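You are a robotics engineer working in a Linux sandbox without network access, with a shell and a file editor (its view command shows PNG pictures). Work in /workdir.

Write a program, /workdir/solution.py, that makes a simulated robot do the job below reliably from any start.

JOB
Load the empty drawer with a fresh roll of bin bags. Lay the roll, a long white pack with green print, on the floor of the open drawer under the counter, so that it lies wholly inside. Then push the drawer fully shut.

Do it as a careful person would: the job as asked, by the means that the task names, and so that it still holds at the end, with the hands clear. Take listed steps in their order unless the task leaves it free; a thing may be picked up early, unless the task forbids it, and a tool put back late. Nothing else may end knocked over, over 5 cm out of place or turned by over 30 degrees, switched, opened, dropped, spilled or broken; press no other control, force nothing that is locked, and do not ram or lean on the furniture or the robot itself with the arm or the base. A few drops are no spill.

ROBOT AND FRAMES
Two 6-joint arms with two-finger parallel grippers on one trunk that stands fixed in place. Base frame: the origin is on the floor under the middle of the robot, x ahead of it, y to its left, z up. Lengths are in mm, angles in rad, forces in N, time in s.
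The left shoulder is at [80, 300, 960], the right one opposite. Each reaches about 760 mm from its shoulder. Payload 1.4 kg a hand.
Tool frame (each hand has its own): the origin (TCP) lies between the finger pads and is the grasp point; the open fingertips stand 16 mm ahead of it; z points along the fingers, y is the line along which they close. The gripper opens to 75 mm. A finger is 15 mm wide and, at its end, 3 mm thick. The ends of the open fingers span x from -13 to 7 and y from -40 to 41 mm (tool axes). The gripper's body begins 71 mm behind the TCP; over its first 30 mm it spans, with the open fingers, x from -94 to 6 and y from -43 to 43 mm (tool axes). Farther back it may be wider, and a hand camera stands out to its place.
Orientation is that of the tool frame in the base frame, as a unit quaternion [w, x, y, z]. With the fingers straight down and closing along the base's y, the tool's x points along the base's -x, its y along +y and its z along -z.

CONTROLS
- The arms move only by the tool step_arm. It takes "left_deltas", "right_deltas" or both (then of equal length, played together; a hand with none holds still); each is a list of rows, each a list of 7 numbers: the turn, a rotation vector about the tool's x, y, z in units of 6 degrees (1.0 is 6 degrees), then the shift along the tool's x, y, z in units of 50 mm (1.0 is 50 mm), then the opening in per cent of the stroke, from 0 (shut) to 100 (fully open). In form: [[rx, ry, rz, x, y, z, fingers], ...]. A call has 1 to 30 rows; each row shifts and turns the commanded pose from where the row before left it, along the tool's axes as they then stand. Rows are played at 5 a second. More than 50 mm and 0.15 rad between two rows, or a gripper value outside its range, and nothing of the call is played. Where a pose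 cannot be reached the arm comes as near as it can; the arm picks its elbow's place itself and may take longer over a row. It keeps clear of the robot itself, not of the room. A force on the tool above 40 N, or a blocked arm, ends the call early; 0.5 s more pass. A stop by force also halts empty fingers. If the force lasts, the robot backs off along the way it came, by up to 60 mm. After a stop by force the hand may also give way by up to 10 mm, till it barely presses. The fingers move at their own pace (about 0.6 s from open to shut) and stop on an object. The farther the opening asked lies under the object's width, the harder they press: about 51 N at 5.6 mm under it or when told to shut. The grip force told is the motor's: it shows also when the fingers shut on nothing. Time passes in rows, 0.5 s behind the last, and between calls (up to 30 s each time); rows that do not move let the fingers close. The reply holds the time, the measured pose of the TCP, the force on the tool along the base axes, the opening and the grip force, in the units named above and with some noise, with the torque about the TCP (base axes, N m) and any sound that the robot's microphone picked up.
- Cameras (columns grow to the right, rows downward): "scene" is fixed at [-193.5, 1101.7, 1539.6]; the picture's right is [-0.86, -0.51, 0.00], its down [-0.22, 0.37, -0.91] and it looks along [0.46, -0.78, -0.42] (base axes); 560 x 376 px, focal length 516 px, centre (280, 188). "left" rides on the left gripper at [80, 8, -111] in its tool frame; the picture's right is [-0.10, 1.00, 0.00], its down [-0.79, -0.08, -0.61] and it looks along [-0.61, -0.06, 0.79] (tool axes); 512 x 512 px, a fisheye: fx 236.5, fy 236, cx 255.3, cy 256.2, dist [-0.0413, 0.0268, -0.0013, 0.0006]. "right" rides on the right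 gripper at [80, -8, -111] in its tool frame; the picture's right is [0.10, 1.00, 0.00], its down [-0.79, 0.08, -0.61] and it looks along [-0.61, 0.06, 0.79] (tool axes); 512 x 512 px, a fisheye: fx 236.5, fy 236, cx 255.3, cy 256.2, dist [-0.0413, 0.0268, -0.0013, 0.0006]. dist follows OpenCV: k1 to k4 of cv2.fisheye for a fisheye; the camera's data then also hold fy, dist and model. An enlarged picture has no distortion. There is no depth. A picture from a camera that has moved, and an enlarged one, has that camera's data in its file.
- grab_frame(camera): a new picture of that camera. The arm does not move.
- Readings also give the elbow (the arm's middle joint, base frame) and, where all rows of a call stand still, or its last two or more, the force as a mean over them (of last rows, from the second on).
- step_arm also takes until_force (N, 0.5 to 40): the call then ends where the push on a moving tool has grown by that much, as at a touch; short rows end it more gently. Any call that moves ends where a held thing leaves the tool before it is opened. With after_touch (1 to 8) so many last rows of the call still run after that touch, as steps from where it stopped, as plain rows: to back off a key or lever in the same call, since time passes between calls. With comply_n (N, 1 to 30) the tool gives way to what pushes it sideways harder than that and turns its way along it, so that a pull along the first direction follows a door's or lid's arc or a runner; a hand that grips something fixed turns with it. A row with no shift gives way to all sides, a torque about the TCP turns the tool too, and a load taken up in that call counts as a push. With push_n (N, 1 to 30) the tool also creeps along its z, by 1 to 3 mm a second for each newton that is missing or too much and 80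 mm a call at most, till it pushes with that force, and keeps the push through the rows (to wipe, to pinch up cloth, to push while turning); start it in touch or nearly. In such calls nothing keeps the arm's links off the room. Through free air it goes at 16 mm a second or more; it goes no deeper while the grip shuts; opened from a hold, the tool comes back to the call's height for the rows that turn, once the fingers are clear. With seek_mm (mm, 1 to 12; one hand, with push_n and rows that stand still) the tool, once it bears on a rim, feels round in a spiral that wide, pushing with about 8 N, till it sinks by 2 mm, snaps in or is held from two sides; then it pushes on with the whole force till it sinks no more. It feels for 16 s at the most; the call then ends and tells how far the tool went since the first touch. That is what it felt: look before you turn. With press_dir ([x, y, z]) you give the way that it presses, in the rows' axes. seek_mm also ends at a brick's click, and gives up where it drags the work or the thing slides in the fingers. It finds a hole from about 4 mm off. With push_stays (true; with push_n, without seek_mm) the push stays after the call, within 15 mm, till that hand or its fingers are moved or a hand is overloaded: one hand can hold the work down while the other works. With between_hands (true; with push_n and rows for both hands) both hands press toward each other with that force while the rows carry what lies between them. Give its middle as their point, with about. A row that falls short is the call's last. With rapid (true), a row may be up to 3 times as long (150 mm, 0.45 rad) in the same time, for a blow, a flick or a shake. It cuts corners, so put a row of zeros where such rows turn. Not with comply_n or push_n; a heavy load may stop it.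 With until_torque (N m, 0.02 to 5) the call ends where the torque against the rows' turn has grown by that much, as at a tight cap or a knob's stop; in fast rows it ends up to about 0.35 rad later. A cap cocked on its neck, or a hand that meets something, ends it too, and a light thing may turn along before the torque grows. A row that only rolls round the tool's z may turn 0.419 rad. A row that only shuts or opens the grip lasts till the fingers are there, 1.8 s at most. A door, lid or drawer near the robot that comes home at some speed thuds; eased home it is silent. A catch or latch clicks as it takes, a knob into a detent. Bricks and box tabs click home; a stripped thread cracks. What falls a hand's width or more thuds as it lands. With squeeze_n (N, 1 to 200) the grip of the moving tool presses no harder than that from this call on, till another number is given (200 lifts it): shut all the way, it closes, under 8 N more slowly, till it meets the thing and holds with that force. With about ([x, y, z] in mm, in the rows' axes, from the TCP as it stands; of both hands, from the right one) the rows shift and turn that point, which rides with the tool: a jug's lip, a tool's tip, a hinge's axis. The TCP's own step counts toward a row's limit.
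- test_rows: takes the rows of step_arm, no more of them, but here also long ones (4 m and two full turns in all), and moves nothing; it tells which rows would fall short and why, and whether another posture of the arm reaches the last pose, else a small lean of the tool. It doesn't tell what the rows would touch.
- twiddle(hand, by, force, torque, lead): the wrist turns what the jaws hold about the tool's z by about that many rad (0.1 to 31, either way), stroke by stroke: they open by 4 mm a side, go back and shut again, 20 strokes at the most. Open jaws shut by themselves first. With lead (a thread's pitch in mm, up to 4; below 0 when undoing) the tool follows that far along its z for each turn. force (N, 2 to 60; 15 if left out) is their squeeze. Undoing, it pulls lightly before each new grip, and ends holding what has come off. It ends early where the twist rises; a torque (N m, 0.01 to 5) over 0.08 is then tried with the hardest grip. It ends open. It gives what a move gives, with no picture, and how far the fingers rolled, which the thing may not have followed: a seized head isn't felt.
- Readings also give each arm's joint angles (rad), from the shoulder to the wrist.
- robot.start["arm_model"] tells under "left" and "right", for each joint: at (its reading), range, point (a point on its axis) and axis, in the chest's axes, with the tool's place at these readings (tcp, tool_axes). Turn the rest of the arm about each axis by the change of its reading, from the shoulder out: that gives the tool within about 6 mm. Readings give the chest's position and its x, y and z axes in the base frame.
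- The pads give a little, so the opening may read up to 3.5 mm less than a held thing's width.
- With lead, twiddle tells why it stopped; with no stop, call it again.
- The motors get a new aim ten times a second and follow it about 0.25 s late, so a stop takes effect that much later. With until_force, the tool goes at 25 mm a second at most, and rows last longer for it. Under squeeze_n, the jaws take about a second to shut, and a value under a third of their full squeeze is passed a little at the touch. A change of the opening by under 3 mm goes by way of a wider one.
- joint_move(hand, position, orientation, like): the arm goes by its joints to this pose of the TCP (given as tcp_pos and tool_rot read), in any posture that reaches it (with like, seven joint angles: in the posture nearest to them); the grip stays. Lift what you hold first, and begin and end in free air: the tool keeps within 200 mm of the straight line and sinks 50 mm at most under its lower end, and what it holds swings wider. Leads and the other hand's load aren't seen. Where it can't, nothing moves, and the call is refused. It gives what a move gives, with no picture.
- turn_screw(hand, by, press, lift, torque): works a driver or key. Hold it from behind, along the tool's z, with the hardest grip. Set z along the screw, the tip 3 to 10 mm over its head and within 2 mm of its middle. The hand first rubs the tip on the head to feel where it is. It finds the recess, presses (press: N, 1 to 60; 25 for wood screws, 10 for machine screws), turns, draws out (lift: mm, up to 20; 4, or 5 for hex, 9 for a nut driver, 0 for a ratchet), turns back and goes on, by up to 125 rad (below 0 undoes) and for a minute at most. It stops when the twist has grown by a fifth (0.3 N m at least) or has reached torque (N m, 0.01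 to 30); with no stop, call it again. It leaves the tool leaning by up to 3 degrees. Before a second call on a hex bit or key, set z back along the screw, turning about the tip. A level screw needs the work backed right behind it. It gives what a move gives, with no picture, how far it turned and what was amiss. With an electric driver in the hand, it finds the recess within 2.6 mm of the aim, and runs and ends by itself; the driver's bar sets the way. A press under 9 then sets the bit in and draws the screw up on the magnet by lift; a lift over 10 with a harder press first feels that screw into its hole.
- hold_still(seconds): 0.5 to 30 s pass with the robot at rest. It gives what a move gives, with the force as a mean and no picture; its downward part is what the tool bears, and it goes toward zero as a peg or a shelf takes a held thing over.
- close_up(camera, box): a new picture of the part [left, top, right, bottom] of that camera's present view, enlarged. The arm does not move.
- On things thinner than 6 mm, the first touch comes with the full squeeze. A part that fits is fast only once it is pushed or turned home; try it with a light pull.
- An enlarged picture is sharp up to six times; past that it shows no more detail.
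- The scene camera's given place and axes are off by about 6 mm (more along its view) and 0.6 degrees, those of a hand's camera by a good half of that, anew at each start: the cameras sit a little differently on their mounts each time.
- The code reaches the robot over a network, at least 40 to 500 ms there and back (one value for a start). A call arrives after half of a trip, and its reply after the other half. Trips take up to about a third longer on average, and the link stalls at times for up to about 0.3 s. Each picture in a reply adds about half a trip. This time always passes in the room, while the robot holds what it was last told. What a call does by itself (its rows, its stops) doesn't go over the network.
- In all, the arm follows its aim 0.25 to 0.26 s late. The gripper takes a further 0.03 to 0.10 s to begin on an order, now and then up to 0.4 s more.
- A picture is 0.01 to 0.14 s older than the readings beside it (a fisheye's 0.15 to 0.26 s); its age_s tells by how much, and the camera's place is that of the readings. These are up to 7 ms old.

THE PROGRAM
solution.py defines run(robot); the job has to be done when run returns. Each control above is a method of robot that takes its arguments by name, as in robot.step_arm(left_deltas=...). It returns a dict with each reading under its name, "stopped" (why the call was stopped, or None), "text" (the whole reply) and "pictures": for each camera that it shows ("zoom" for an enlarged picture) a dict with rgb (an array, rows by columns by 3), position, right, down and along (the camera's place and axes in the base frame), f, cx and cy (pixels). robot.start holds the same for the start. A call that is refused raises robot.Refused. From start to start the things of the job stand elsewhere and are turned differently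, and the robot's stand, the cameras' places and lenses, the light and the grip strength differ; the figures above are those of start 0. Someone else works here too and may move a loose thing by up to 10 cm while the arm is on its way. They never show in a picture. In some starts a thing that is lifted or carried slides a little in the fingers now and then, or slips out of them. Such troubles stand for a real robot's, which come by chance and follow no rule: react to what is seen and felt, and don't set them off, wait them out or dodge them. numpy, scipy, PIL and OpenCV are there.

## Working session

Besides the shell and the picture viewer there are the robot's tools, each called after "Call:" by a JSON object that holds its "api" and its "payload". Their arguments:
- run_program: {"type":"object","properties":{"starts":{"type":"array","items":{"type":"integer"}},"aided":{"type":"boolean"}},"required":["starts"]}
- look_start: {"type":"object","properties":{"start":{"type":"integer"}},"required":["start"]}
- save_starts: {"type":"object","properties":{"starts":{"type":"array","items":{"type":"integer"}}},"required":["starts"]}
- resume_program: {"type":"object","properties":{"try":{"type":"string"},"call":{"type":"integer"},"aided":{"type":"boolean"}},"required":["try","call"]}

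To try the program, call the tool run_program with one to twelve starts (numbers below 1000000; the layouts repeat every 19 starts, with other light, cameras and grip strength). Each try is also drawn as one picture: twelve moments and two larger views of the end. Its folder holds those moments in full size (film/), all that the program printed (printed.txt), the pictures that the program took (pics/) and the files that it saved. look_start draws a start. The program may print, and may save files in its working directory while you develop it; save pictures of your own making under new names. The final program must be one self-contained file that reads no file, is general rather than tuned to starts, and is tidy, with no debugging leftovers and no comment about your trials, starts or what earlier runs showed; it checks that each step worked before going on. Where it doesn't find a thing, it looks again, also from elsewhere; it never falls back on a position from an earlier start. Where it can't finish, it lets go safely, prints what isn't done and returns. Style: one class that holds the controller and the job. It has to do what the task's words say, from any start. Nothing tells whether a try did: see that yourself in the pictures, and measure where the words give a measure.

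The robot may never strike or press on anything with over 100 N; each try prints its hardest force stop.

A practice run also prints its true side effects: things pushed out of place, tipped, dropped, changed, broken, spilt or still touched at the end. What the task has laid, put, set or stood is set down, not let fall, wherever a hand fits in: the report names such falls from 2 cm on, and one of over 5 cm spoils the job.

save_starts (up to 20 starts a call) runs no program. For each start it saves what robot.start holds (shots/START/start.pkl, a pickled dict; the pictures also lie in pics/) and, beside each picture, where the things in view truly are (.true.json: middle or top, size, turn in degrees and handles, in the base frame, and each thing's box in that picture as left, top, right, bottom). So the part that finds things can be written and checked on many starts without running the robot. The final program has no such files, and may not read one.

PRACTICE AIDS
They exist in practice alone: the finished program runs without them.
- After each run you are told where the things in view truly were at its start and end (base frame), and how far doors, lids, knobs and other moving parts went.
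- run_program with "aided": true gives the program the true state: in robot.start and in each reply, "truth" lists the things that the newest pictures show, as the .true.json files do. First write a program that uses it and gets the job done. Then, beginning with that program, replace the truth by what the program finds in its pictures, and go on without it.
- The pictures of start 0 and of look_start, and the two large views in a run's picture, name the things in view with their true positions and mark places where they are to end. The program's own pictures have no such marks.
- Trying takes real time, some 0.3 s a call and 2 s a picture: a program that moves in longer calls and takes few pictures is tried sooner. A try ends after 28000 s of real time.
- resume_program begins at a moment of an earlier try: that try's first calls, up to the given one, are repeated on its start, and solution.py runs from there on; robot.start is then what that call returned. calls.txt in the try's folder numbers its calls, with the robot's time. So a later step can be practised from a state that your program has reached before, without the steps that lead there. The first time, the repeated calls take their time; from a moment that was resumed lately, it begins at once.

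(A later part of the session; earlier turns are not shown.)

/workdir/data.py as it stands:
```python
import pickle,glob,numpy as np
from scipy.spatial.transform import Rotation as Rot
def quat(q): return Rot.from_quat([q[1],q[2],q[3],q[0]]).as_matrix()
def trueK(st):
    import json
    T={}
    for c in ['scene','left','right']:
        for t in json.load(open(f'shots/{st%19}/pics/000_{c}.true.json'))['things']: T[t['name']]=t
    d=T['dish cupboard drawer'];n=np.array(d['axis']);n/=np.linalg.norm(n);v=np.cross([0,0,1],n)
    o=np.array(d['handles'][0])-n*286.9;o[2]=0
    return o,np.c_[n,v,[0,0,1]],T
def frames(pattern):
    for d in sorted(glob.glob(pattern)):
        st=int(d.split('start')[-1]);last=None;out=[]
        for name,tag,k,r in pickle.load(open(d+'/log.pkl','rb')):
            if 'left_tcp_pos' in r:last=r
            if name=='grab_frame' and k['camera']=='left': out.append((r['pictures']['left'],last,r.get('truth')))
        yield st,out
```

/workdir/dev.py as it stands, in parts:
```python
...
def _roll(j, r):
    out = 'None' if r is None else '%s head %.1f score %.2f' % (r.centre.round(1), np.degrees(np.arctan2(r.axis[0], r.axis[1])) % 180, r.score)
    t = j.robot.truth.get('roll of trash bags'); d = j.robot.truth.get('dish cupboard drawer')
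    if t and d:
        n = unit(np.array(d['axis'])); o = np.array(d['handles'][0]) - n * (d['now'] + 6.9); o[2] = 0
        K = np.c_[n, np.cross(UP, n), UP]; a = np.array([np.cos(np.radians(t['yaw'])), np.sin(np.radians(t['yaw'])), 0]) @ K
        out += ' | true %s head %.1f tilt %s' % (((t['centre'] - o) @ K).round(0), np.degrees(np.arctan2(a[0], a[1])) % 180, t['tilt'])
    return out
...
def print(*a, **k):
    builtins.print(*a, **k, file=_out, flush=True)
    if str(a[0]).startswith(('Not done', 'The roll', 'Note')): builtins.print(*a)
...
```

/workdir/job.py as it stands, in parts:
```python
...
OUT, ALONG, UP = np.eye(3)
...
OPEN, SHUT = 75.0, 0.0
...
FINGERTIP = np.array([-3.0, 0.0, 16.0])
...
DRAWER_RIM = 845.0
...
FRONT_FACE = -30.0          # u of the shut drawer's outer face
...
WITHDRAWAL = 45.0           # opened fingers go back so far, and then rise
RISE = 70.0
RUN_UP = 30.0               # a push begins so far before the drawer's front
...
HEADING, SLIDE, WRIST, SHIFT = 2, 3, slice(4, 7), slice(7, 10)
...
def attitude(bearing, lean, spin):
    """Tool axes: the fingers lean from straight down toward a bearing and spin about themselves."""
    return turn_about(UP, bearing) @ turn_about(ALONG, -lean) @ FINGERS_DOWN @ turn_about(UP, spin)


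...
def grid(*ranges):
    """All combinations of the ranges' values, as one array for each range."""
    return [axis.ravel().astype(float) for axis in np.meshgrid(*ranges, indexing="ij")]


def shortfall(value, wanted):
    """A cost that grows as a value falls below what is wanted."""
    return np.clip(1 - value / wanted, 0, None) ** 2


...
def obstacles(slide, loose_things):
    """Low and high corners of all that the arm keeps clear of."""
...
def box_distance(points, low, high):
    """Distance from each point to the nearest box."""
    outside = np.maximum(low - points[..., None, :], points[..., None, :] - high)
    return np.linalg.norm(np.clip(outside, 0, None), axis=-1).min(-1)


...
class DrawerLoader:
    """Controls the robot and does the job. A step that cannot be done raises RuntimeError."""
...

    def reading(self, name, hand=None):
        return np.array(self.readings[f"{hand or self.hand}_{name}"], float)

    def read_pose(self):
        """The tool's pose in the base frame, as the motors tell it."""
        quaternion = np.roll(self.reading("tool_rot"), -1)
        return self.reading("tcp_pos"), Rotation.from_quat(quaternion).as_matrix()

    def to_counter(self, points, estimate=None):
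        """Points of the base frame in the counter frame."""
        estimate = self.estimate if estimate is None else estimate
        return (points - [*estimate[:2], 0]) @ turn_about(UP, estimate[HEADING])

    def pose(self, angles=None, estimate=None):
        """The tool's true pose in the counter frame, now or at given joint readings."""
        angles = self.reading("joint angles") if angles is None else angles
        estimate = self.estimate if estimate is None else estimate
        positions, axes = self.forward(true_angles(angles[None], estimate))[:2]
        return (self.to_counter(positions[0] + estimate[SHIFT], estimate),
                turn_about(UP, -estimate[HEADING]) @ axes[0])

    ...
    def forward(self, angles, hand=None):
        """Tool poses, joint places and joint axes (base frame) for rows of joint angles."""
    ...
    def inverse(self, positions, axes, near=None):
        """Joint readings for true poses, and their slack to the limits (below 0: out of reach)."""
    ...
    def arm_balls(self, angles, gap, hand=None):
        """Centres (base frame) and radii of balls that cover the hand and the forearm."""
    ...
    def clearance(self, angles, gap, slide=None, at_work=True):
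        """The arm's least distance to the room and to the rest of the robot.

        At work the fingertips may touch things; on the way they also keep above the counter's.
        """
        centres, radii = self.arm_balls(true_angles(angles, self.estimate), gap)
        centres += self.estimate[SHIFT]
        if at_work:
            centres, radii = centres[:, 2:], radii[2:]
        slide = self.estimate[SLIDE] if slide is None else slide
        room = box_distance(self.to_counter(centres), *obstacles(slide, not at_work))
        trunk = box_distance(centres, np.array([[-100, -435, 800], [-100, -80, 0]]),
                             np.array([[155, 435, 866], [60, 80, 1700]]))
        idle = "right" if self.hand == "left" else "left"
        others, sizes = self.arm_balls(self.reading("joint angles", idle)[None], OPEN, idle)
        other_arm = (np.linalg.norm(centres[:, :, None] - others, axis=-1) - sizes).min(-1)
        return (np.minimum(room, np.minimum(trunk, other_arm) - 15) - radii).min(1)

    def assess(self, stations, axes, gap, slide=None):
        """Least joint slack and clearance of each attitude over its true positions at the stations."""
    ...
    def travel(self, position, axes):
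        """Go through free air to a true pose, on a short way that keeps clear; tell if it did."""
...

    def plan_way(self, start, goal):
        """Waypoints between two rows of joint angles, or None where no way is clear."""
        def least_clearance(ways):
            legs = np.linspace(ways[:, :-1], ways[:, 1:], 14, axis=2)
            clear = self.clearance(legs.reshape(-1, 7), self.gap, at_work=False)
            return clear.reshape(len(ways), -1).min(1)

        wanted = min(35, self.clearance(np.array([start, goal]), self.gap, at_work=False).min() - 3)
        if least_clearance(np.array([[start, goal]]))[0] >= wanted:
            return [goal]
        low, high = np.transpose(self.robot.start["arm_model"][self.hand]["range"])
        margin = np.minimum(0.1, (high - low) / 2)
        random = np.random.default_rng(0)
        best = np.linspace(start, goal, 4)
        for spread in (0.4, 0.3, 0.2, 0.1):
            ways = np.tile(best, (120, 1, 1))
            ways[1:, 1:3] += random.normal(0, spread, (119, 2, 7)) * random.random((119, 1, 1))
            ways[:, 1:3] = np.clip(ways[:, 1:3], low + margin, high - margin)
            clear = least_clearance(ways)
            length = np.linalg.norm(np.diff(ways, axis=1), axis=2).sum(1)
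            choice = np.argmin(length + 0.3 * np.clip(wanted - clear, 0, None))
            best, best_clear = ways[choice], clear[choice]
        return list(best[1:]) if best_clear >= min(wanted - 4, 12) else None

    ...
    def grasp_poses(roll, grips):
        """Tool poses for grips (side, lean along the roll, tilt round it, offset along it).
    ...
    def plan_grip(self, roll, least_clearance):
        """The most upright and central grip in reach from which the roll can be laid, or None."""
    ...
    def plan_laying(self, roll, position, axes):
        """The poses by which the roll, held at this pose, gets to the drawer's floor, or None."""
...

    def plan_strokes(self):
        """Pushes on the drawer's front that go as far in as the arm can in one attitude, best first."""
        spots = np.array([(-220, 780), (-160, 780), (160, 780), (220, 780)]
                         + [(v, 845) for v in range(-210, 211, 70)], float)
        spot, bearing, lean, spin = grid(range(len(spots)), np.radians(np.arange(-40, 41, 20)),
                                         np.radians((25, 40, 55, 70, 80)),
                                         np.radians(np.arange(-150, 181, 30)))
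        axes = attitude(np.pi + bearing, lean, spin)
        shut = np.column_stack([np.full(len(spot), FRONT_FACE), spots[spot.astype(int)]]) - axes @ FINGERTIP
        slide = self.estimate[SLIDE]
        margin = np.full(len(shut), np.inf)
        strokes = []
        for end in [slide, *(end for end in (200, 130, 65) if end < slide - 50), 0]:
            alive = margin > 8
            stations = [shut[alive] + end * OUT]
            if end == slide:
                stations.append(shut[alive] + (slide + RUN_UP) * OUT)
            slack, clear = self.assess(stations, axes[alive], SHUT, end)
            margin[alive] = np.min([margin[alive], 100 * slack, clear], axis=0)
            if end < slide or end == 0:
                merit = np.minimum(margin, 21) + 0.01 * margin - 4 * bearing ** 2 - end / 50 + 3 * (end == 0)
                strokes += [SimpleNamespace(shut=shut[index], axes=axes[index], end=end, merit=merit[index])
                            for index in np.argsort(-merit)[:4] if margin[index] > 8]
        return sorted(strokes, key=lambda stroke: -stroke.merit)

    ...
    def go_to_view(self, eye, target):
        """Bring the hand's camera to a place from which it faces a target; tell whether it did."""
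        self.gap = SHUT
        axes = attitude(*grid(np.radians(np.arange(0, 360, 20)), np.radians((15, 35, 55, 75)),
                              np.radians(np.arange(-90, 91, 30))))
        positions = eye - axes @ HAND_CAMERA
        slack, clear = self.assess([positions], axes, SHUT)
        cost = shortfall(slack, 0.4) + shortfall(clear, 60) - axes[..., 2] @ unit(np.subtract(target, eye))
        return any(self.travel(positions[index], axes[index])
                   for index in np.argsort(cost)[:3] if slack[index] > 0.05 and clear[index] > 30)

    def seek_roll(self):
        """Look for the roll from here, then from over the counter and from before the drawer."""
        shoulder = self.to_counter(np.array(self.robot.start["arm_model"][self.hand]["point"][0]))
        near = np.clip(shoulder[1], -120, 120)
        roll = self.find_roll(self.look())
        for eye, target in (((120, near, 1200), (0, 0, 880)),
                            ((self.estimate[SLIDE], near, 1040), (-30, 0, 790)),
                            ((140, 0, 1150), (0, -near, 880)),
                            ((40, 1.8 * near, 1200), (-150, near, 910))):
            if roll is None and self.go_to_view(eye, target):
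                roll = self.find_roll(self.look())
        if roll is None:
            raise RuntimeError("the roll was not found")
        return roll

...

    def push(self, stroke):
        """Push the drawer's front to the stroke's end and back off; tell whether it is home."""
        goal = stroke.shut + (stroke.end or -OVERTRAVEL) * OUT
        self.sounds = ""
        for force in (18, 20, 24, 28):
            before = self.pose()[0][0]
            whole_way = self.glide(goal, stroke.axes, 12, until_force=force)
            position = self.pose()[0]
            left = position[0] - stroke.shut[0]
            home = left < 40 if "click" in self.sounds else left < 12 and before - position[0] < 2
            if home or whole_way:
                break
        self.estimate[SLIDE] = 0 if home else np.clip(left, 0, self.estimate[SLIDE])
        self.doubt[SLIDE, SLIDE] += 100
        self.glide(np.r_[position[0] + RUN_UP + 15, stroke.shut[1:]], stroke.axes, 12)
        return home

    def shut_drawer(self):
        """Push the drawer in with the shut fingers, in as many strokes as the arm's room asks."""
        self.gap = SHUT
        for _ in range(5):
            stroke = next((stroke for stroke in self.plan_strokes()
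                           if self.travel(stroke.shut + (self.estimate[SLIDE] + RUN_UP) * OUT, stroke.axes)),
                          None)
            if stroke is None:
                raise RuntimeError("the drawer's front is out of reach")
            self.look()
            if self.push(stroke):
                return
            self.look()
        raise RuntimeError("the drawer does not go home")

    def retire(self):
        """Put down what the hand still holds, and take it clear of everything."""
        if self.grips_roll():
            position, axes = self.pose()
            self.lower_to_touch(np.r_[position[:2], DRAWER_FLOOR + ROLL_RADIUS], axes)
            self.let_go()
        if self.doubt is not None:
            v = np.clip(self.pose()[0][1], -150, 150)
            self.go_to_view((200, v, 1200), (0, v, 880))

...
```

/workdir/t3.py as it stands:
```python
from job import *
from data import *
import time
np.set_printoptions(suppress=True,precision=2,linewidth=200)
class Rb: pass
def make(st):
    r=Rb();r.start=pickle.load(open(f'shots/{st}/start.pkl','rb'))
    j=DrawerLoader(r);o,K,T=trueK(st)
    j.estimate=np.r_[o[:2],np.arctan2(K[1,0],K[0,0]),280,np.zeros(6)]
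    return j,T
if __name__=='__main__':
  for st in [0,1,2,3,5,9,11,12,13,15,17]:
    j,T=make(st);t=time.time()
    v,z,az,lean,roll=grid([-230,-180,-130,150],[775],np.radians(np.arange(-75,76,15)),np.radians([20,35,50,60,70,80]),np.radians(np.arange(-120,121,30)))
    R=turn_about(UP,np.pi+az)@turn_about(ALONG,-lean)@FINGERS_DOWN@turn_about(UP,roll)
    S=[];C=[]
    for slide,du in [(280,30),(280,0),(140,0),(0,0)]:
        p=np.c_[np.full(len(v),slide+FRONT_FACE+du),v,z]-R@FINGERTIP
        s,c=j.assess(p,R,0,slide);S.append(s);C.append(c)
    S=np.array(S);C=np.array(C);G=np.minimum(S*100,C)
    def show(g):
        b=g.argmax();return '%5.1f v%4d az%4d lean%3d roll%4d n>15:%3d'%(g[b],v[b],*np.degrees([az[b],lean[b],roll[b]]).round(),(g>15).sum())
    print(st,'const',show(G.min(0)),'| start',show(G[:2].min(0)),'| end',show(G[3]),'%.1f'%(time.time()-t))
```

```bash
cd /workdir && export OMP_NUM_THREADS=1 OPENBLAS_NUM_THREADS=1 && cat > t22.py <<'EOF'
from t3 import *
import sys
log=pickle.load(open('runs/011_start22/log.pkl','rb'))
j,T=make(3)
est=log[29][1]['est'];print(est)
j.estimate=est.copy()
spots = np.array([(-220, 780), (-160, 780), (160, 780), (220, 780)] + [(v, 845) for v in range(-245, 246, 35)], float)
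spot, bearing, lean, spin = grid(range(len(spots)), np.radians(np.arange(-60, 61, 20)), np.radians((10,25, 40, 55, 70, 80)), np.radians(np.arange(-165, 181, 15)))
axes = attitude(np.pi + bearing, lean, spin)
shut = np.column_stack([np.full(len(spot), FRONT_FACE), spots[spot.astype(int)]]) - axes @ FINGERTIP
M=np.full(len(spot),np.inf)
for du in (280+30,280,240,200,130,65,0):
    al=M>0
    s,c=j.assess([shut[al]+du*OUT],axes[al],SHUT,min(du,280))
    M[al]=np.minimum(M[al],np.minimum(100*s,c))
    b=np.argsort(-M)[:4]
    print(du,'n>8',(M>8).sum(),'n>15',(M>15).sum(),[(spots[int(spot[i])].tolist(),np.degrees([bearing[i],lean[i],spin[i]]).round().tolist(),round(M[i])) for i in b])
EOF
python3 t22.py
```

```text
[627.29 155.55   3.93 280.23  -0.01   0.05   0.04   0.33  -2.95  -0.28]
310 n>8 499 n>15 261 [([-105.0, 845.0], [-60.0, 55.0, 105.0], 35), ([-175.0, 845.0], [-40.0, 40.0, 90.0], 33), ([-245.0, 845.0], [-20.0, 25.0, 105.0], 33), ([-140.0, 845.0], [-60.0, 40.0, 105.0], 33)]
280 n>8 71 n>15 5 [([-140.0, 845.0], [-20.0, 55.0, 135.0], 19), ([-175.0, 845.0], [-20.0, 55.0, 105.0], 19), ([-105.0, 845.0], [-20.0, 70.0, 105.0], 18), ([-105.0, 845.0], [-20.0, 55.0, 180.0], 16)]
240 n>8 45 n>15 1 [([-140.0, 845.0], [-40.0, 55.0, 120.0], 15), ([-160.0, 780.0], [0.0, 40.0, 180.0], 15), ([-140.0, 845.0], [-40.0, 55.0, 105.0], 14), ([-175.0, 845.0], [-40.0, 55.0, 105.0], 14)]
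200 n>8 43 n>15 1 [([-140.0, 845.0], [-40.0, 55.0, 120.0], 15), ([-160.0, 780.0], [0.0, 40.0, 180.0], 15), ([-140.0, 845.0], [-40.0, 55.0, 105.0], 14), ([-175.0, 845.0], [-40.0, 55.0, 105.0], 14)]
130 n>8 41 n>15 1 [([-140.0, 845.0], [-40.0, 55.0, 120.0], 15), ([-160.0, 780.0], [0.0, 40.0, 180.0], 15), ([-140.0, 845.0], [-40.0, 55.0, 105.0], 14), ([-175.0, 845.0], [-40.0, 55.0, 105.0], 14)]
65 n>8 37 n>15 1 [([-140.0, 845.0], [-40.0, 55.0, 120.0], 15), ([-140.0, 845.0], [-40.0, 55.0, 105.0], 14), ([-175.0, 845.0], [-40.0, 55.0, 105.0], 14), ([-175.0, 845.0], [-40.0, 55.0, 90.0], 13)]
0 n>8 0 n>15 0 [([-160.0, 780.0], [0.0, 70.0, 135.0], 6), ([-220.0, 780.0], [20.0, 40.0, 180.0], 5), ([-160.0, 780.0], [0.0, 40.0, 165.0], 3), ([-70.0, 845.0], [-40.0, 80.0, 75.0], 2)]
```

View /workdir/runs/011_start22/film/11_90s.png

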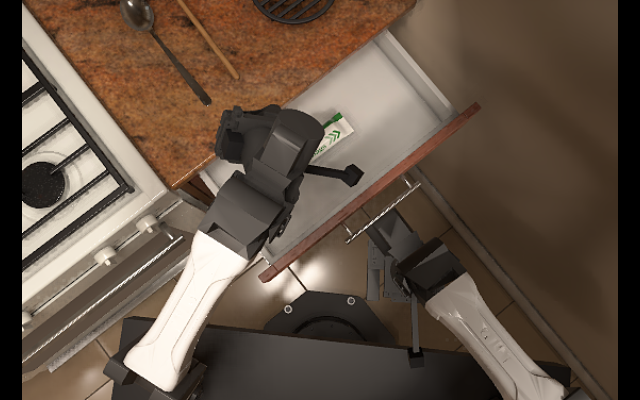

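```bash
cd /workdir && export OMP_NUM_THREADS=1 OPENBLAS_NUM_THREADS=1 && cat > t22.py <<'EOF'
from t3 import *
import sys
log=pickle.load(open('runs/011_start22/log.pkl','rb'))
est=log[29][1]['est']
for st in (3,5,15,17,0,2):
 for park in (0,1):
  j,T=make(st)
  if st==3: j.estimate=est.copy()
  if park:
    j.readings=dict(j.readings); j.readings['right_joint angles']=[-1.5,0,0,1.5,0,1.5,0]
  spots = np.array([(-220, 780), (-160, 780), (160, 780), (220, 780)] + [(v, 845) for v in range(-210, 211, 70)], float)
  spot, bearing, lean, spin = grid(range(len(spots)), np.radians(np.arange(-40, 41, 20)), np.radians((25, 40, 55, 70, 80)), np.radians(np.arange(-150, 181, 30)))
  axes = attitude(np.pi + bearing, lean, spin)
  shut = np.column_stack([np.full(len(spot), FRONT_FACE), spots[spot.astype(int)]]) - axes @ FINGERTIP
  M=np.full(len(spot),np.inf);out=[]
  for du in (280+30,280,200,130,65,0):
    al=M>0
    s,c=j.assess([shut[al]+du*OUT],axes[al],SHUT,min(du,280))
    M[al]=np.minimum(M[al],np.minimum(100*s,c))
    out.append('%d:%d/%d/%.0f'%(du,(M>8).sum(),(M>15).sum(),M.max()))
  print(st,'park' if park else 'asis',' '.join(out), 'right tcp K',j.to_counter(np.array(j.robot.start['right_tcp_pos'])).round(), 'origin',j.to_counter(np.zeros(3)).round(),np.degrees(j.estimate[2]).round())
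EOF
python3 t22.py
```

```text
3 asis 310:71/35/29 280:23/1/15 200:16/1/15 130:15/1/15 65:13/1/15 0:1/0/8 right tcp K [403. -40. 971.] origin [ 551. -338.    0.] 225.0
3 park 310:435/361/47 280:201/72/24 200:188/69/24 130:178/68/24 65:164/63/24 0:7/1/17 right tcp K [403. -40. 971.] origin [ 551. -338.    0.] 225.0
5 asis 310:324/230/43 280:114/24/22 200:106/21/22 130:101/21/22 65:96/17/21 0:2/0/11 right tcp K [434. 191. 886.] origin [ 554. -239.    0.] -135.0
5 park 310:480/377/49 280:212/64/25 200:196/60/25 130:188/57/24 65:181/53/24 0:13/3/17 right tcp K [434. 191. 886.] origin [ 554. -239.    0.] -135.0
15 asis 310:219/148/38 280:70/9/21 200:69/9/21 130:64/8/21 65:62/8/21 0:0/0/7 right tcp K [500. 142. 885.] origin [ 504. -289.    0.] -135.0
15 park 310:285/216/43 280:109/25/21 200:107/25/21 130:98/23/21 65:95/22/21 0:0/0/8 right tcp K [500. 142. 885.] origin [ 504. -289.    0.] -135.0
17 asis 310:250/184/39 280:99/27/24 200:97/27/24 130:90/26/24 65:87/26/24 0:1/0/9 right tcp K [437. 106. 884.] origin [ 504. -390.    0.] -135.0
17 park 310:269/211/45 280:112/35/24 200:109/35/24 130:102/34/24 65:99/34/24 0:1/0/9 right tcp K [437. 106. 884.] origin [ 504. -390.    0.] -135.0
0 asis 310:403/312/47 280:185/53/24 200:173/50/24 130:163/50/24 65:156/46/24 0:7/2/18 right tcp K [484. 152. 884.] origin [ 554. -339.    0.] -135.0
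0 park 310:432/345/47 280:200/67/24 200:188/64/24 130:178/63/24 65:171/59/24 0:7/2/18 right tcp K [484. 152. 884.] origin [ 554. -339.    0.] -135.0
2 asis 310:1128/946/50 280:552/243/28 200:480/209/27 130:444/192/27 65:393/179/27 0:30/11/26 right tcp K [802. 256. 877.] origin [ 754. -139.    0.] -135.0
2 park 310:1128/946/50 280:552/243/28 200:480/209/27 130:444/192/27 65:393/179/27 0:30/11/26 right tcp K [802. 256. 877.] origin [ 754. -139.    0.] -135.0
```

```bash
cd /workdir && export OMP_NUM_THREADS=1 OPENBLAS_NUM_THREADS=1 && cat > t23.py <<'EOF'
from t3 import *
import glob,os
for d in sorted(glob.glob('runs/0*_start*')):
    if not os.path.exists(d+'/log.pkl'): continue
    try: log=pickle.load(open(d+'/log.pkl','rb'))
    except Exception as e: continue
    st=int(d.split('start')[1])
    if int(d[5:8])<7: continue
    r=log[0][3]; r2=log[-1][3]
    s=pickle.load(open(f'shots/{st%19}/start.pkl','rb'))
    print(d,st%19,r['right_tcp_pos'],r2.get('right_tcp_pos'),s['right_tcp_pos'],s['left_tcp_pos'])
EOF
python3 t23.py
```

```text
runs/007_start10 10 [387.9, -221.6, 885.7] [387.8, -221.4, 885.7] [387.9, -221.5, 885.7] [307.1, 297.8, 886.5]
runs/007_start12 12 [398.0, -299.1, 884.4] [398.2, -298.9, 884.5] [398.0, -299.1, 884.4] [253.2, 549.8, 933.1]
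runs/007_start14 14 [397.9, -300.9, 884.4] [398.1, -300.7, 884.5] [397.9, -300.7, 884.4] [306.5, 297.4, 885.0]
runs/007_start16 16 [397.0, -303.1, 884.1] [396.8, -303.0, 884.0] [397.0, -302.8, 884.1] [306.0, 302.5, 884.4]
runs/007_start18 18 [398.0, -300.6, 884.4] [398.1, -300.4, 884.4] [398.0, -300.4, 884.4] [308.4, 301.0, 885.5]
runs/007_start6 6 [387.9, -219.0, 885.6] [387.9, -219.1, 885.6] [387.9, -219.2, 885.6] [306.2, 300.3, 886.3]
runs/007_start7 7 [386.4, -225.0, 885.6] [386.4, -224.6, 885.6] [386.3, -224.8, 885.6] [178.7, 530.5, 980.7]
runs/007_start8 8 [305.8, -302.5, 884.4] [305.7, -302.3, 884.4] [305.8, -302.3, 884.4] [305.5, 302.4, 885.0]
runs/008_start1900 0 [397.7, -298.0, 884.2] [397.6, -298.0, 884.1] [397.3, -298.3, 884.2] [306.5, 300.0, 885.2]
runs/008_start3805 5 [388.5, -218.8, 885.8] [388.6, -218.9, 885.8] [388.6, -218.9, 885.6] [175.5, 531.4, 981.4]
runs/008_start7602 2 [245.3, -312.7, 876.3] [245.4, -312.8, 876.5] [245.6, -312.8, 876.6] [306.0, 301.9, 884.6]
runs/009_start11408 8 [305.6, -302.7, 884.3] None [305.8, -302.3, 884.4] [305.5, 302.4, 885.0]
runs/009_start13308 8 [305.5, -302.7, 884.4] [305.5, -302.6, 884.4] [305.8, -302.3, 884.4] [305.5, 302.4, 885.0]
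runs/009_start5713 13 [398.0, -297.4, 884.3] [398.1, -297.7, 884.4] [397.9, -300.7, 884.3] [159.1, 541.3, 984.6]
runs/010_start3811 11 [305.8, -299.0, 884.3] [305.8, -299.1, 884.3] [306.1, -300.2, 884.3] [305.3, 302.0, 887.9]
runs/010_start5701 1 [307.9, -300.8, 885.0] [308.0, -300.7, 885.0] [308.5, -302.2, 884.8] [196.4, 522.1, 980.9]
runs/010_start5732 13 [398.0, -300.0, 884.4] [398.2, -300.2, 884.5] [397.9, -300.7, 884.3] [159.1, 541.3, 984.6]
runs/010_start9513 13 [397.8, -300.9, 884.3] [398.0, -300.9, 884.4] [397.9, -300.7, 884.3] [159.1, 541.3, 984.6]
runs/011_start19 0 [397.8, -299.8, 885.1] [397.7, -299.6, 885.1] [397.3, -298.3, 884.2] [306.5, 300.0, 885.2]
runs/011_start21 2 [245.5, -312.7, 876.3] [245.5, -312.6, 876.3] [245.6, -312.8, 876.6] [306.0, 301.9, 884.6]
runs/011_start22 3 [264.9, -67.9, 970.4] [264.8, -67.9, 970.4] [316.2, -103.6, 970.7] [236.1, 494.2, 968.5]
runs/011_start24 5 [388.7, -221.3, 885.6] [388.9, -221.2, 885.7] [388.6, -218.9, 885.6] [175.5, 531.4, 981.4]
runs/011_start28 9 [305.7, -298.2, 884.6] [305.7, -298.4, 884.6] [306.0, -298.2, 884.2] [398.1, 299.0, 884.9]
runs/011_start30 11 [306.1, -299.7, 884.4] [306.1, -299.8, 884.4] [306.1, -300.2, 884.3] [305.3, 302.0, 887.9]
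runs/011_start32 13 [398.1, -297.4, 884.3] [398.2, -297.5, 884.4] [397.9, -300.7, 884.3] [159.1, 541.3, 984.6]
runs/011_start34 15 [307.2, -298.9, 884.7] [307.1, -298.9, 884.6] [307.2, -302.2, 884.7] [205.9, 509.4, 982.1]
runs/011_start36 17 [397.6, -301.2, 884.9] [397.8, -301.1, 884.9] [397.5, -302.8, 884.5] [300.9, 246.1, 885.2]
runs/011_start39 1 [308.1, -300.7, 884.7] [308.1, -300.7, 884.7] [308.5, -302.2, 884.8] [196.4, 522.1, 980.9]
```

Call:
{"api": "save_starts", "payload": {"starts": [190003,190022,190041,190060,190079,190098,190117,190136,190005,190024,190006,190025,190007,190026,190010,190029,190015,190034,190017,190036]}}

```text
shots/190003: start.pkl, pics/000_scene.true.json, pics/000_right.true.json, pics/000_left.true.json
shots/190022: start.pkl, pics/000_scene.true.json, pics/000_right.true.json, pics/000_left.true.json
shots/190041: start.pkl, pics/000_scene.true.json, pics/000_right.true.json, pics/000_left.true.json
shots/190060: start.pkl, pics/000_scene.true.json, pics/000_right.true.json, pics/000_left.true.json
shots/190079: start.pkl, pics/000_scene.true.json, pics/000_right.true.json, pics/000_left.true.json
shots/190098: start.pkl, pics/000_scene.true.json, pics/000_right.true.json, pics/000_left.true.json
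shots/190117: start.pkl, pics/000_scene.true.json, pics/000_right.true.json, pics/000_left.true.json
shots/190136: start.pkl, pics/000_scene.true.json, pics/000_right.true.json, pics/000_left.true.json
shots/190005: start.pkl, pics/000_scene.true.json, pics/000_right.true.json, pics/000_left.true.json
shots/190024: start.pkl, pics/000_scene.true.json, pics/000_right.true.json, pics/000_left.true.json
shots/190006: start.pkl, pics/000_scene.true.json, pics/000_right.true.json, pics/000_left.true.json
shots/190025: start.pkl, pics/000_scene.true.json, pics/000_right.true.json, pics/000_left.true.json
shots/190007: start.pkl, pics/000_scene.true.json, pics/000_right.true.json, pics/000_left.true.json
shots/190026: start.pkl, pics/000_scene.true.json, pics/000_right.true.json, pics/000_left.true.json
shots/190010: start.pkl, pics/000_scene.true.json, pics/000_right.true.json, pics/000_left.true.json
shots/190029: start.pkl, pics/000_scene.true.json, pics/000_right.true.json, pics/000_left.true.json
shots/190015: start.pkl, pics/000_scene.true.json, pics/000_right.true.json, pics/000_left.true.json
shots/190034: start.pkl, pics/000_scene.true.json, pics/000_right.true.json, pics/000_left.true.json
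shots/190017: start.pkl, pics/000_scene.true.json, pics/000_right.true.json, pics/000_left.true.json
shots/190036: start.pkl, pics/000_scene.true.json, pics/000_right.true.json, pics/000_left.true.json
```

```bash
cd /workdir && export OMP_NUM_THREADS=1 OPENBLAS_NUM_THREADS=1 && cat data.py && cat > t24.py <<'EOF'
from t3 import *
import glob,os
sts=sorted([int(os.path.basename(d)) for d in glob.glob('shots/*')],key=lambda s:(s%19,s))
for st in sts:
    j,T=make(st);s=j.robot.start
    cl=[]
    for h in ('left','right'):
        j.hand=h
        a=j.reading('joint angles')[None]
        c,r=j.arm_balls(a,OPEN)
        cl.append((box_distance(j.to_counter(c),*obstacles(280,True))-r).min())
    print(st%19,st,'L',np.round(s['left_tcp_pos']),np.round(s['left_tool_rot'],1),'R',np.round(s['right_tcp_pos']),np.round(s['right_tool_rot'],1),'RK',j.to_counter(np.array(s['right_tcp_pos'])).round(),'org',j.estimate[:2].round(),'room clear',np.round(cl))
EOF
python3 t24.py
```

```text
import pickle,glob,numpy as np
from scipy.spatial.transform import Rotation as Rot
def quat(q): return Rot.from_quat([q[1],q[2],q[3],q[0]]).as_matrix()
def trueK(st):
    import json
    T={}
    for c in ['scene','left','right']:
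        for t in json.load(open(f'shots/{st%19}/pics/000_{c}.true.json'))['things']: T[t['name']]=t
    d=T['dish cupboard drawer'];n=np.array(d['axis']);n/=np.linalg.norm(n);v=np.cross([0,0,1],n)
    o=np.array(d['handles'][0])-n*286.9;o[2]=0
    return o,np.c_[n,v,[0,0,1]],T
def frames(pattern):
    for d in sorted(glob.glob(pattern)):
        st=int(d.split('start')[-1]);last=None;out=[]
        for name,tag,k,r in pickle.load(open(d+'/log.pkl','rb')):
            if 'left_tcp_pos' in r:last=r
            if name=='grab_frame' and k['camera']=='left': out.append((r['pictures']['left'],last,r.get('truth')))
        yield st,out
0 0 L [306. 300. 885.] [ 0.  0.  1. -0.] R [ 397. -298.  884.] [ 0. -0.  1.  0.] RK [484. 152. 884.] org [632. 152.] room clear [32. 39.]
1 1 L [196. 522. 981.] [-0. -0.  1. -0.] R [ 308. -302.  885.] [ 0.  0.  1. -0.] RK [549. 143. 885.] org [596. 187.] room clear [41. 51.]
2 2 L [306. 302. 885.] [0. 0. 1. 0.] R [ 246. -313.  877.] [ 0.3 -0.1  0.9 -0.1] RK [802. 256. 877.] org [632. 435.] room clear [30.  5.]
3 3 L [236. 494. 968.] [-0. -0.  1.  0.] R [ 316. -104.  971.] [ 0. -0.  1.  0.] RK [404. -43. 971.] org [632. 152.] room clear [ 29. 143.]
3 190003 L [ 235.  491. 1014.] [-0. -0.  1.  0.] R [ 263.  -74. 1006.] [ 0. -0.  1.  0.] RK [ 421. -101. 1006.] org [632. 152.] room clear [ 56. 178.]
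3 190022 L [237. 496. 969.] [-0. -0.  1.  0.] R [269. -51. 970.] [ 0. -0.  1.  0.] RK [ 400. -113.  970.] org [632. 152.] room clear [ 29. 140.]
3 190041 L [236. 494. 969.] [-0. -0.  1.  0.] R [318. -98. 971.] [ 0. -0.  1.  0.] RK [399. -45. 971.] org [632. 152.] room clear [ 29. 139.]
3 190060 L [237. 496. 968.] [ 0. -0.  1.  0.] R [264. -65. 971.] [-0. -0.  1.  0.] RK [ 413. -107.  971.] org [632. 152.] room clear [ 28. 151.]
3 190079 L [336. 260. 970.] [0. 0. 1. 0.] R [ 257.  -92. 1006.] [ 0. -0.  1.  0.] RK [ 437.  -92. 1006.] org [632. 152.] room clear [ 74. 191.]
3 190098 L [356. 249. 970.] [ 0.  0.  1. -0.] R [269. -40. 971.] [-0. -0.  1.  0.] RK [ 392. -121.  971.] org [632. 152.] room clear [ 69. 133.]
3 190117 L [236. 494. 968.] [-0. -0.  1.  0.] R [320. -97. 971.] [ 0. -0.  1. -0.] RK [396. -45. 971.] org [632. 152.] room clear [ 29. 137.]
3 190136 L [236. 496. 968.] [-0. -0.  1.  0.] R [259. -83. 999.] [ 0. -0.  1.  0.] RK [430. -98. 999.] org [632. 152.] room clear [ 29. 181.]
4 4 L [308. 298. 885.] [ 0.  0.  1. -0.] R [ 240. -312.  873.] [ 0.3 -0.1  0.9 -0. ] RK [805. 251. 873.] org [632. 435.] room clear [30.  8.]
5 5 L [176. 531. 981.] [-0. -0.  1. -0.] R [ 389. -219.  886.] [ 0. -0.  1.  0.] RK [434. 191. 886.] org [561. 223.] room clear [47. 12.]
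5 190005 L [175. 532. 982.] [-0. -0.  1. -0.] R [ 390. -223.  886.] [ 0.  0.  1. -0.] RK [436. 194. 886.] org [561. 223.] room clear [47.  9.]
5 190024 L [176. 531. 982.] [-0. -0.  1. -0.] R [ 389. -219.  886.] [ 0. -0.  1.  0.] RK [434. 191. 886.] org [561. 223.] room clear [47. 12.]
6 6 L [306. 300. 886.] [ 0. -0.  1. -0.] R [ 388. -219.  886.] [ 0. -0.  1.  0.] RK [435. 190. 886.] org [561. 223.] room clear [24. 12.]
6 190006 L [306. 300. 886.] [0. 0. 1. 0.] R [ 388. -224.  886.] [ 0.  0.  1. -0.] RK [438. 194. 886.] org [561. 223.] room clear [25.  8.]
6 190025 L [306. 300. 886.] [ 0.  0.  1. -0.] R [ 389. -223.  885.] [ 0.  0.  1. -0.] RK [437. 194. 885.] org [561. 223.] room clear [25.  9.]
7 7 L [179. 530. 981.] [-0. -0.  1. -0.] R [ 386. -225.  886.] [-0. -0.  1. -0.] RK [440. 193. 886.] org [561. 223.] room clear [45.  9.]
7 190007 L [179. 530. 982.] [-0. -0.  1. -0.] R [ 385. -223.  886.] [-0. -0.  1.  0.] RK [439. 191. 886.] org [561. 223.] room clear [46.  9.]
7 190026 L [179. 530. 981.] [-0. -0.  1. -0.] R [ 388. -224.  885.] [ 0.  0.  1. -0.] RK [439. 194. 885.] org [561. 223.] room clear [46.  9.]
8 8 L [306. 302. 885.] [ 0. -0.  1.  0.] R [ 306. -302.  884.] [ 0.  0.  1. -0.] RK [551. 141. 884.] org [596. 187.] room clear [23. 51.]
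9 9 L [398. 299. 885.] [0. 0. 1. 0.] R [ 306. -298.  884.] [ 0. -0.  1.  0.] RK [599. 138. 884.] org [632. 223.] room clear [21. 53.]
10 10 L [307. 298. 886.] [ 0.  0.  1. -0.] R [ 388. -222.  886.] [ 0. -0.  1.  0.] RK [437. 192. 886.] org [561. 223.] room clear [24.  9.]
10 190010 L [307. 300. 886.] [ 0. -0.  1. -0.] R [ 388. -222.  886.] [ 0. -0.  1.  0.] RK [436. 192. 886.] org [561. 223.] room clear [25.  9.]
10 190029 L [307. 300. 886.] [ 0.  0.  1. -0.] R [ 388. -224.  885.] [ 0.  0.  1. -0.] RK [438. 194. 885.] org [561. 223.] room clear [24.  9.]
11 11 L [305. 302. 888.] [0. 0. 1. 0.] R [ 306. -300.  884.] [ 0. -0.  1. -0.] RK [700. 140. 884.] org [702. 294.] room clear [23. 53.]
12 12 L [253. 550. 933.] [0.1 0.  1.  0.1] R [ 398. -299.  884.] [ 0. -0.  1.  0.] RK [534. 154. 884.] org [667. 187.] room clear [15. 37.]
13 13 L [159. 541. 985.] [-0. -0.  1.  0.] R [ 398. -301.  884.] [ 0. -0.  1.  0.] RK [ 855. -241.  884.] org [639. 554.] room clear [ 11. 401.]
14 14 L [306. 297. 885.] [ 0.  0.  1. -0.] R [ 398. -301.  884.] [0. 0. 1. 0.] RK [485. 155. 884.] org [632. 152.] room clear [34. 36.]
15 15 L [206. 509. 982.] [-0. -0.  1. -0.] R [ 307. -302.  885.] [ 0.  0.  1. -0.] RK [500. 142. 885.] org [561. 152.] room clear [ 7. 51.]
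15 190015 L [207. 512. 989.] [-0. -0.  1.  0.] R [ 307. -299.  884.] [ 0. -0.  1.  0.] RK [498. 139. 884.] org [561. 152.] room clear [14. 53.]
15 190034 L [208. 510. 988.] [ 0. -0.  1.  0.] R [ 307. -299.  885.] [ 0. -0.  1.  0.] RK [498. 139. 885.] org [561. 152.] room clear [13. 52.]
16 16 L [306. 302. 884.] [0. 0. 1. 0.] R [ 397. -303.  884.] [ 0.  0.  1. -0.] RK [488. 155. 884.] org [632. 152.] room clear [31. 37.]
17 17 L [301. 246. 885.] [0. 0. 1. 0.] R [ 398. -303.  884.] [ 0.  0.  1. -0.] RK [437. 106. 884.] org [632.  81.] room clear [25. 87.]
17 190017 L [301. 246. 885.] [0. 0. 1. 0.] R [ 398. -302.  884.] [0. 0. 1. 0.] RK [436. 105. 884.] org [632.  81.] room clear [24. 86.]
17 190036 L [301. 246. 885.] [0. 0. 1. 0.] R [ 398. -297.  884.] [ 0. -0.  1.  0.] RK [433. 102. 884.] org [632.  81.] room clear [24. 89.]
18 18 L [308. 301. 886.] [0. 0. 1. 0.] R [ 398. -300.  884.] [0. 0. 1. 0.] RK [485. 154. 884.] org [632. 152.] room clear [32. 37.]
```

```bash
cd /workdir && export OMP_NUM_THREADS=1 OPENBLAS_NUM_THREADS=1 && cp job.py job_v2.py && python3 - <<'EOF'
s=open('job.py').read()
s=s.replace('''    def reading(self, name, hand=None):
''','''    @property
    def idle_hand(self):
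        return "right" if self.hand == "left" else "left"

    def reading(self, name, hand=None):
''')
s=s.replace('''        idle = "right" if self.hand == "left" else "left"
        others, sizes = self.arm_balls(self.reading("joint angles", idle)[None], OPEN, idle)
''','''        idle_angles = self.reading("joint angles", self.idle_hand)
        others, sizes = self.arm_balls(idle_angles[None], OPEN, self.idle_hand)
''')
s=s.replace('''    def pose(self, angles=None, estimate=None):
''','''    def shoulder(self):
        """The shoulder's place in the counter frame."""
        point = self.robot.start["arm_model"][self.hand]["point"][0]
        return self.to_counter(np.add(self.robot.start["chest position"], point))

    def pose(self, angles=None, estimate=None):
''')
s=s.replace('''        shoulder = self.to_counter(np.array(self.robot.start["arm_model"][self.hand]["point"][0]))
        near = np.clip(shoulder[1], -120, 120)
''','''        near = np.clip(self.shoulder()[1], -120, 120)
''')
s=s.replace('''                strokes += [SimpleNamespace(shut=shut[index], axes=axes[index], end=end, merit=merit[index])
''','''                strokes += [SimpleNamespace(shut=shut[index], axes=axes[index], end=end, merit=merit[index],
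                                            margin=margin[index])
''')
s=s.replace('''    def push(self, stroke):
''','''    def park_idle_arm(self):
        """Take the idle hand away from the drawer's front, to a place with room around it."""
        working = self.hand, self.aim, self.gap
        self.hand = self.idle_hand
        self.aim, self.gap = self.read_pose(), OPEN
        bearing, reach, rise = grid(np.radians(np.arange(0, 360, 10)), (240, 300, 360), (60, 130, 200))
        positions = self.shoulder() + np.column_stack([reach * np.cos(bearing), reach * np.sin(bearing), rise])
        axes = attitude(bearing, 0, 0)
        slack, clear = self.assess([positions], axes, OPEN)
        front = np.array([self.estimate[SLIDE], np.clip(self.pose(hand=working[0])[0][1], -200, 200), DRAWER_RIM])
        away = np.linalg.norm(positions - front, axis=1)
        cost = shortfall(slack, 0.4) + shortfall(clear, 100) + shortfall(away, 600)
        any(self.travel(positions[index], axes[index])
            for index in np.argsort(cost)[:3] if slack[index] > 0.05 and clear[index] > 40)
        self.hand, self.aim, self.gap = working

    def push(self, stroke):
''')
open('job.py','w').write(s)
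EOF
grep -n "front = np.array" job.py
```

```text
921:        front = np.array([self.estimate[SLIDE], np.clip(self.pose(hand=working[0])[0][1], -200, 200), DRAWER_RIM])
```

```bash
cd /workdir && export OMP_NUM_THREADS=1 OPENBLAS_NUM_THREADS=1 && python3 - <<'EOF'
s=open('job.py').read()
a=s.index('    def park_idle_arm(self):');b=s.index('    def push(self, stroke):')
s=s[:a]+'''    def park_idle_arm(self):
        """Take the idle hand away from the drawer's front, to a place with room around it."""
        front = np.array([self.estimate[SLIDE], np.clip(self.shoulder()[1], -150, 150), DRAWER_RIM])
        working = self.hand, self.aim, self.gap
        self.hand = self.idle_hand
        self.aim, self.gap = self.read_pose(), OPEN
        bearing, reach, rise = grid(np.radians(np.arange(0, 360, 10)), (240, 300, 360), (60, 130, 200))
        offsets = np.column_stack([reach * np.cos(bearing), reach * np.sin(bearing), rise])
        positions, axes = self.shoulder() + offsets, attitude(bearing, 0, 0)
        slack, clear = self.assess([positions], axes, OPEN)
        away = np.linalg.norm(positions - front, axis=1)
        cost = shortfall(slack, 0.4) + shortfall(clear, 100) + shortfall(away, 600)
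        self.travel_to_best(positions, axes, np.where((slack > 0.05) & (clear > 40), cost, np.inf))
        self.hand, self.aim, self.gap = working

'''+s[b:]
s=s.replace('''        return any(self.travel(positions[index], axes[index])
                   for index in np.argsort(cost)[:3] if slack[index] > 0.05 and clear[index] > 30)
''','''        return self.travel_to_best(positions, axes, np.where((slack > 0.05) & (clear > 30), cost, np.inf))
''')
s=s.replace('''    def plan_way(self, start, goal):
''','''    def travel_to_best(self, positions, axes, cost):
        """Travel to the first of the three cheapest poses that has a way; tell whether one had."""
        return any(self.travel(positions[index], axes[index])
                   for index in np.argsort(cost)[:3] if np.isfinite(cost[index]))

    def plan_way(self, start, goal):
''')
a=s.index('    def shut_drawer(self):');b=s.index('    def retire(self):')
s=s[:a]+'''    def begin_stroke(self):
        """Bring the shut fingers before the drawer's front; give the stroke that begins there."""
        for least_margin in (15, 8, 3):
            self.gap = SHUT
            for stroke in self.plan_strokes(least_margin):
                if self.travel(stroke.shut + (self.estimate[SLIDE] + RUN_UP) * OUT, stroke.axes):
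                    return stroke
            self.park_idle_arm()
        raise RuntimeError("the drawer's front is out of reach")

    def shut_drawer(self):
        """Push the drawer in, in as many strokes as the arm's room asks."""
        for _ in range(6):
            stroke = self.begin_stroke()
            self.look()
            if self.push(stroke):
                return
            self.look()
        raise RuntimeError("the drawer does not go home")

'''+s[b:]
s=s.replace('def plan_strokes(self):','def plan_strokes(self, least_margin):')
s=s.replace('alive = margin > 8','alive = margin > least_margin')
s=s.replace('''                strokes += [SimpleNamespace(shut=shut[index], axes=axes[index], end=end, merit=merit[index],
                                            margin=margin[index])
                            for index in np.argsort(-merit)[:4] if margin[index] > 8]''','''                strokes += [SimpleNamespace(shut=shut[index], axes=axes[index], end=end, merit=merit[index])
                            for index in np.argsort(-merit)[:4] if margin[index] > least_margin]''')
open('job.py','w').write(s)
EOF
cat > t25.py <<'EOF'
# kinematic stress test of the push planning
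from t3 import *
import sys
class Kin(DrawerLoader):
    notes=None
    def swing(self,*way):
        start=self.reading('joint angles')
        ways=np.array([start,*way]);legs=np.linspace(ways[:-1],ways[1:],14,axis=1).reshape(-1,7)
        c=self.clearance(legs,self.gap,at_work=False)
        self.notes.append('%s way%d clr %.0f/%.0f'%(self.hand[0],len(way),c[0],c.min()))
        self.put(way[-1]);return True
    def put(self,a):
        p,R=self.forward(a[None])[:2]
        self.readings=dict(self.readings);h=self.hand
        self.readings[h+'_joint angles']=a;self.readings[h+'_tcp_pos']=p[0];self.readings[h+'_tool_rot']=np.roll(Rotation.from_matrix(R[0]).as_quat(),1)
        self.aim=self.read_pose()
    def look(self): pass
    def plan_strokes(self,m):
        r=DrawerLoader.plan_strokes(self,m)
        if m<15: self.notes.append('m%d:%d'%(m,len(r)))
        return r
    def park_idle_arm(self):
        DrawerLoader.park_idle_arm(self);self.notes.append('PARK %s'%np.round(self.readings['right_tcp_pos']))
    def push(self,s):
        self.notes.append('push v%.0f z%.0f ->%d (%.0f)'%(s.shut[1],s.shut[2],s.end,s.merit))
        self.estimate[SLIDE]=s.end
        a,sl=self.inverse((s.shut+(s.end+45)*OUT)[None],s.axes[None],self.reading('joint angles'));self.put(a[0])
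        return s.end==0
def trial(st,rng,shift):
    j0,T=make(st);j=Kin(j0.robot);j.estimate=j0.estimate.copy();j.notes=[]
    j.estimate+=np.r_[rng.normal(0,shift,2),rng.normal(0,0.012),rng.normal(0,2),rng.normal(0,0.04,3),rng.normal(0,3,3)]
    o,K,_=trueK(st);t=T['roll of trash bags']
    a=np.array([np.cos(np.radians(t['yaw'])),np.sin(np.radians(t['yaw'])),0])@K
    roll=SimpleNamespace(centre=(t['centre']-o)@K,axis=a)
    g=j.plan_grip(roll,5)
    if g is None: return 'NOGRIP'
    p,R,_=j.grasp_poses(roll,g);L=j.plan_laying(roll,p,R);p,R=L[-1]
    j.put(j.inverse((p-WITHDRAWAL*R[:,2]+RISE*UP)[None],R[None])[0][0])
    try: j.shut_drawer();return 'ok '+' | '.join(j.notes)
    except RuntimeError as e: return 'FAIL %s '%e+' | '.join(j.notes)
if __name__=='__main__':
    rng=np.random.default_rng(int(sys.argv[1]))
    for st in map(int,sys.argv[3:]):
        t=time.time();print(st,trial(st,rng,float(sys.argv[2])),'%.0fs'%(time.time()-t),flush=True)
EOF
(python3 t25.py 1 6 3 190003 190022 190041 190060 190079 190098 190117 190136 0 1 2 4 5 > my/a.txt &  python3 t25.py 2 6 6 7 8 9 10 11 12 13 14 15 16 17 18 > my/b.txt; wait); cat my/a.txt my/b.txt
```

```text
3 ok l way3 clr 89/15 | push v-217 z854 ->65 (14) | l way1 clr 41/27 | push v-223 z787 ->0 (24) 6s
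190003 ok r way3 clr 77/57 | PARK [ -37. -512.  981.] | m8:16 | l way3 clr 90/19 | push v-217 z791 ->0 (21) 7s
190022 ok r way3 clr 58/36 | PARK [ -97. -446.  985.] | m8:14 | l way3 clr 73/17 | push v-163 z790 ->0 (20) 9s
190041 ok l way3 clr 92/14 | push v-217 z854 ->65 (14) | l way1 clr 41/27 | push v-223 z787 ->0 (24) 5s
190060 ok r way3 clr 73/37 | PARK [-107. -471.  976.] | m8:16 | l way3 clr 90/26 | push v-142 z856 ->65 (20) | l way1 clr 42/28 | push v-223 z787 ->0 (24) 9s
190079 ok r way3 clr 66/44 | PARK [  32. -543.  979.] | m8:16 | l way3 clr 90/20 | push v-163 z790 ->0 (23) 9s
190098 ok r way3 clr 66/41 | PARK [  30. -535.  978.] | m8:16 | l way3 clr 90/18 | push v-163 z790 ->0 (21) 9s
190117 ok l way3 clr 91/17 | push v-150 z855 ->65 (12) | l way3 clr 40/25 | push v-223 z787 ->0 (24) 10s
190136 ok r way3 clr 70/38 | PARK [ -82. -505.  976.] | m8:16 | l way3 clr 89/21 | push v-163 z790 ->0 (23) 8s
0 ok l way3 clr 78/22 | push v-163 z790 ->0 (23) 5s
1 ok l way3 clr 81/19 | push v-157 z791 ->0 (20) 6s
2 ok l way3 clr 81/27 | push v152 z781 ->0 (24) 5s
4 ok l way3 clr 89/27 | push v152 z781 ->0 (24) 7s
5 ok l way3 clr 78/25 | push v-73 z855 ->65 (20) | l way3 clr 29/28 | push v-163 z787 ->0 (24) 9s
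6 ok l way3 clr 62/22 | push v-72 z856 ->65 (20) | l way3 clr 29/28 | push v-163 z787 ->0 (24) 8s
7 ok l way3 clr 78/24 | push v-72 z856 ->65 (20) | l way3 clr 29/25 | push v-163 z787 ->0 (24) 8s
8 ok l way3 clr 73/27 | push v-143 z855 ->65 (20) | l way1 clr 42/27 | push v-223 z787 ->0 (24) 5s
9 ok l way3 clr 70/22 | push v-163 z790 ->0 (23) 5s
10 ok l way3 clr 73/22 | push v-72 z856 ->65 (20) | l way3 clr 29/28 | push v162 z780 ->0 (24) 9s
11 ok l way3 clr 72/28 | push v-163 z787 ->0 (24) 6s
12 ok l way3 clr 95/25 | push v-163 z787 ->0 (24) 6s
13 ok l way3 clr 89/27 | push v-223 z790 ->0 (24) 4s
14 ok l way3 clr 78/17 | push v-163 z790 ->0 (20) 5s
15 ok l way3 clr 79/25 | push v-5 z848 ->65 (16) | l way3 clr 28/27 | push v-162 z788 ->0 (24) 8s
16 ok l way3 clr 79/26 | push v-142 z856 ->65 (20) | l way1 clr 42/28 | push v-223 z787 ->0 (24) 6s
17 ok l way3 clr 77/22 | push v-77 z848 ->65 (19) | l way3 clr 28/25 | push v-162 z788 ->0 (24) 8s
18 ok l way3 clr 79/27 | push v-142 z856 ->65 (20) | l way1 clr 42/28 | push v-223 z787 ->0 (24) 7s
```

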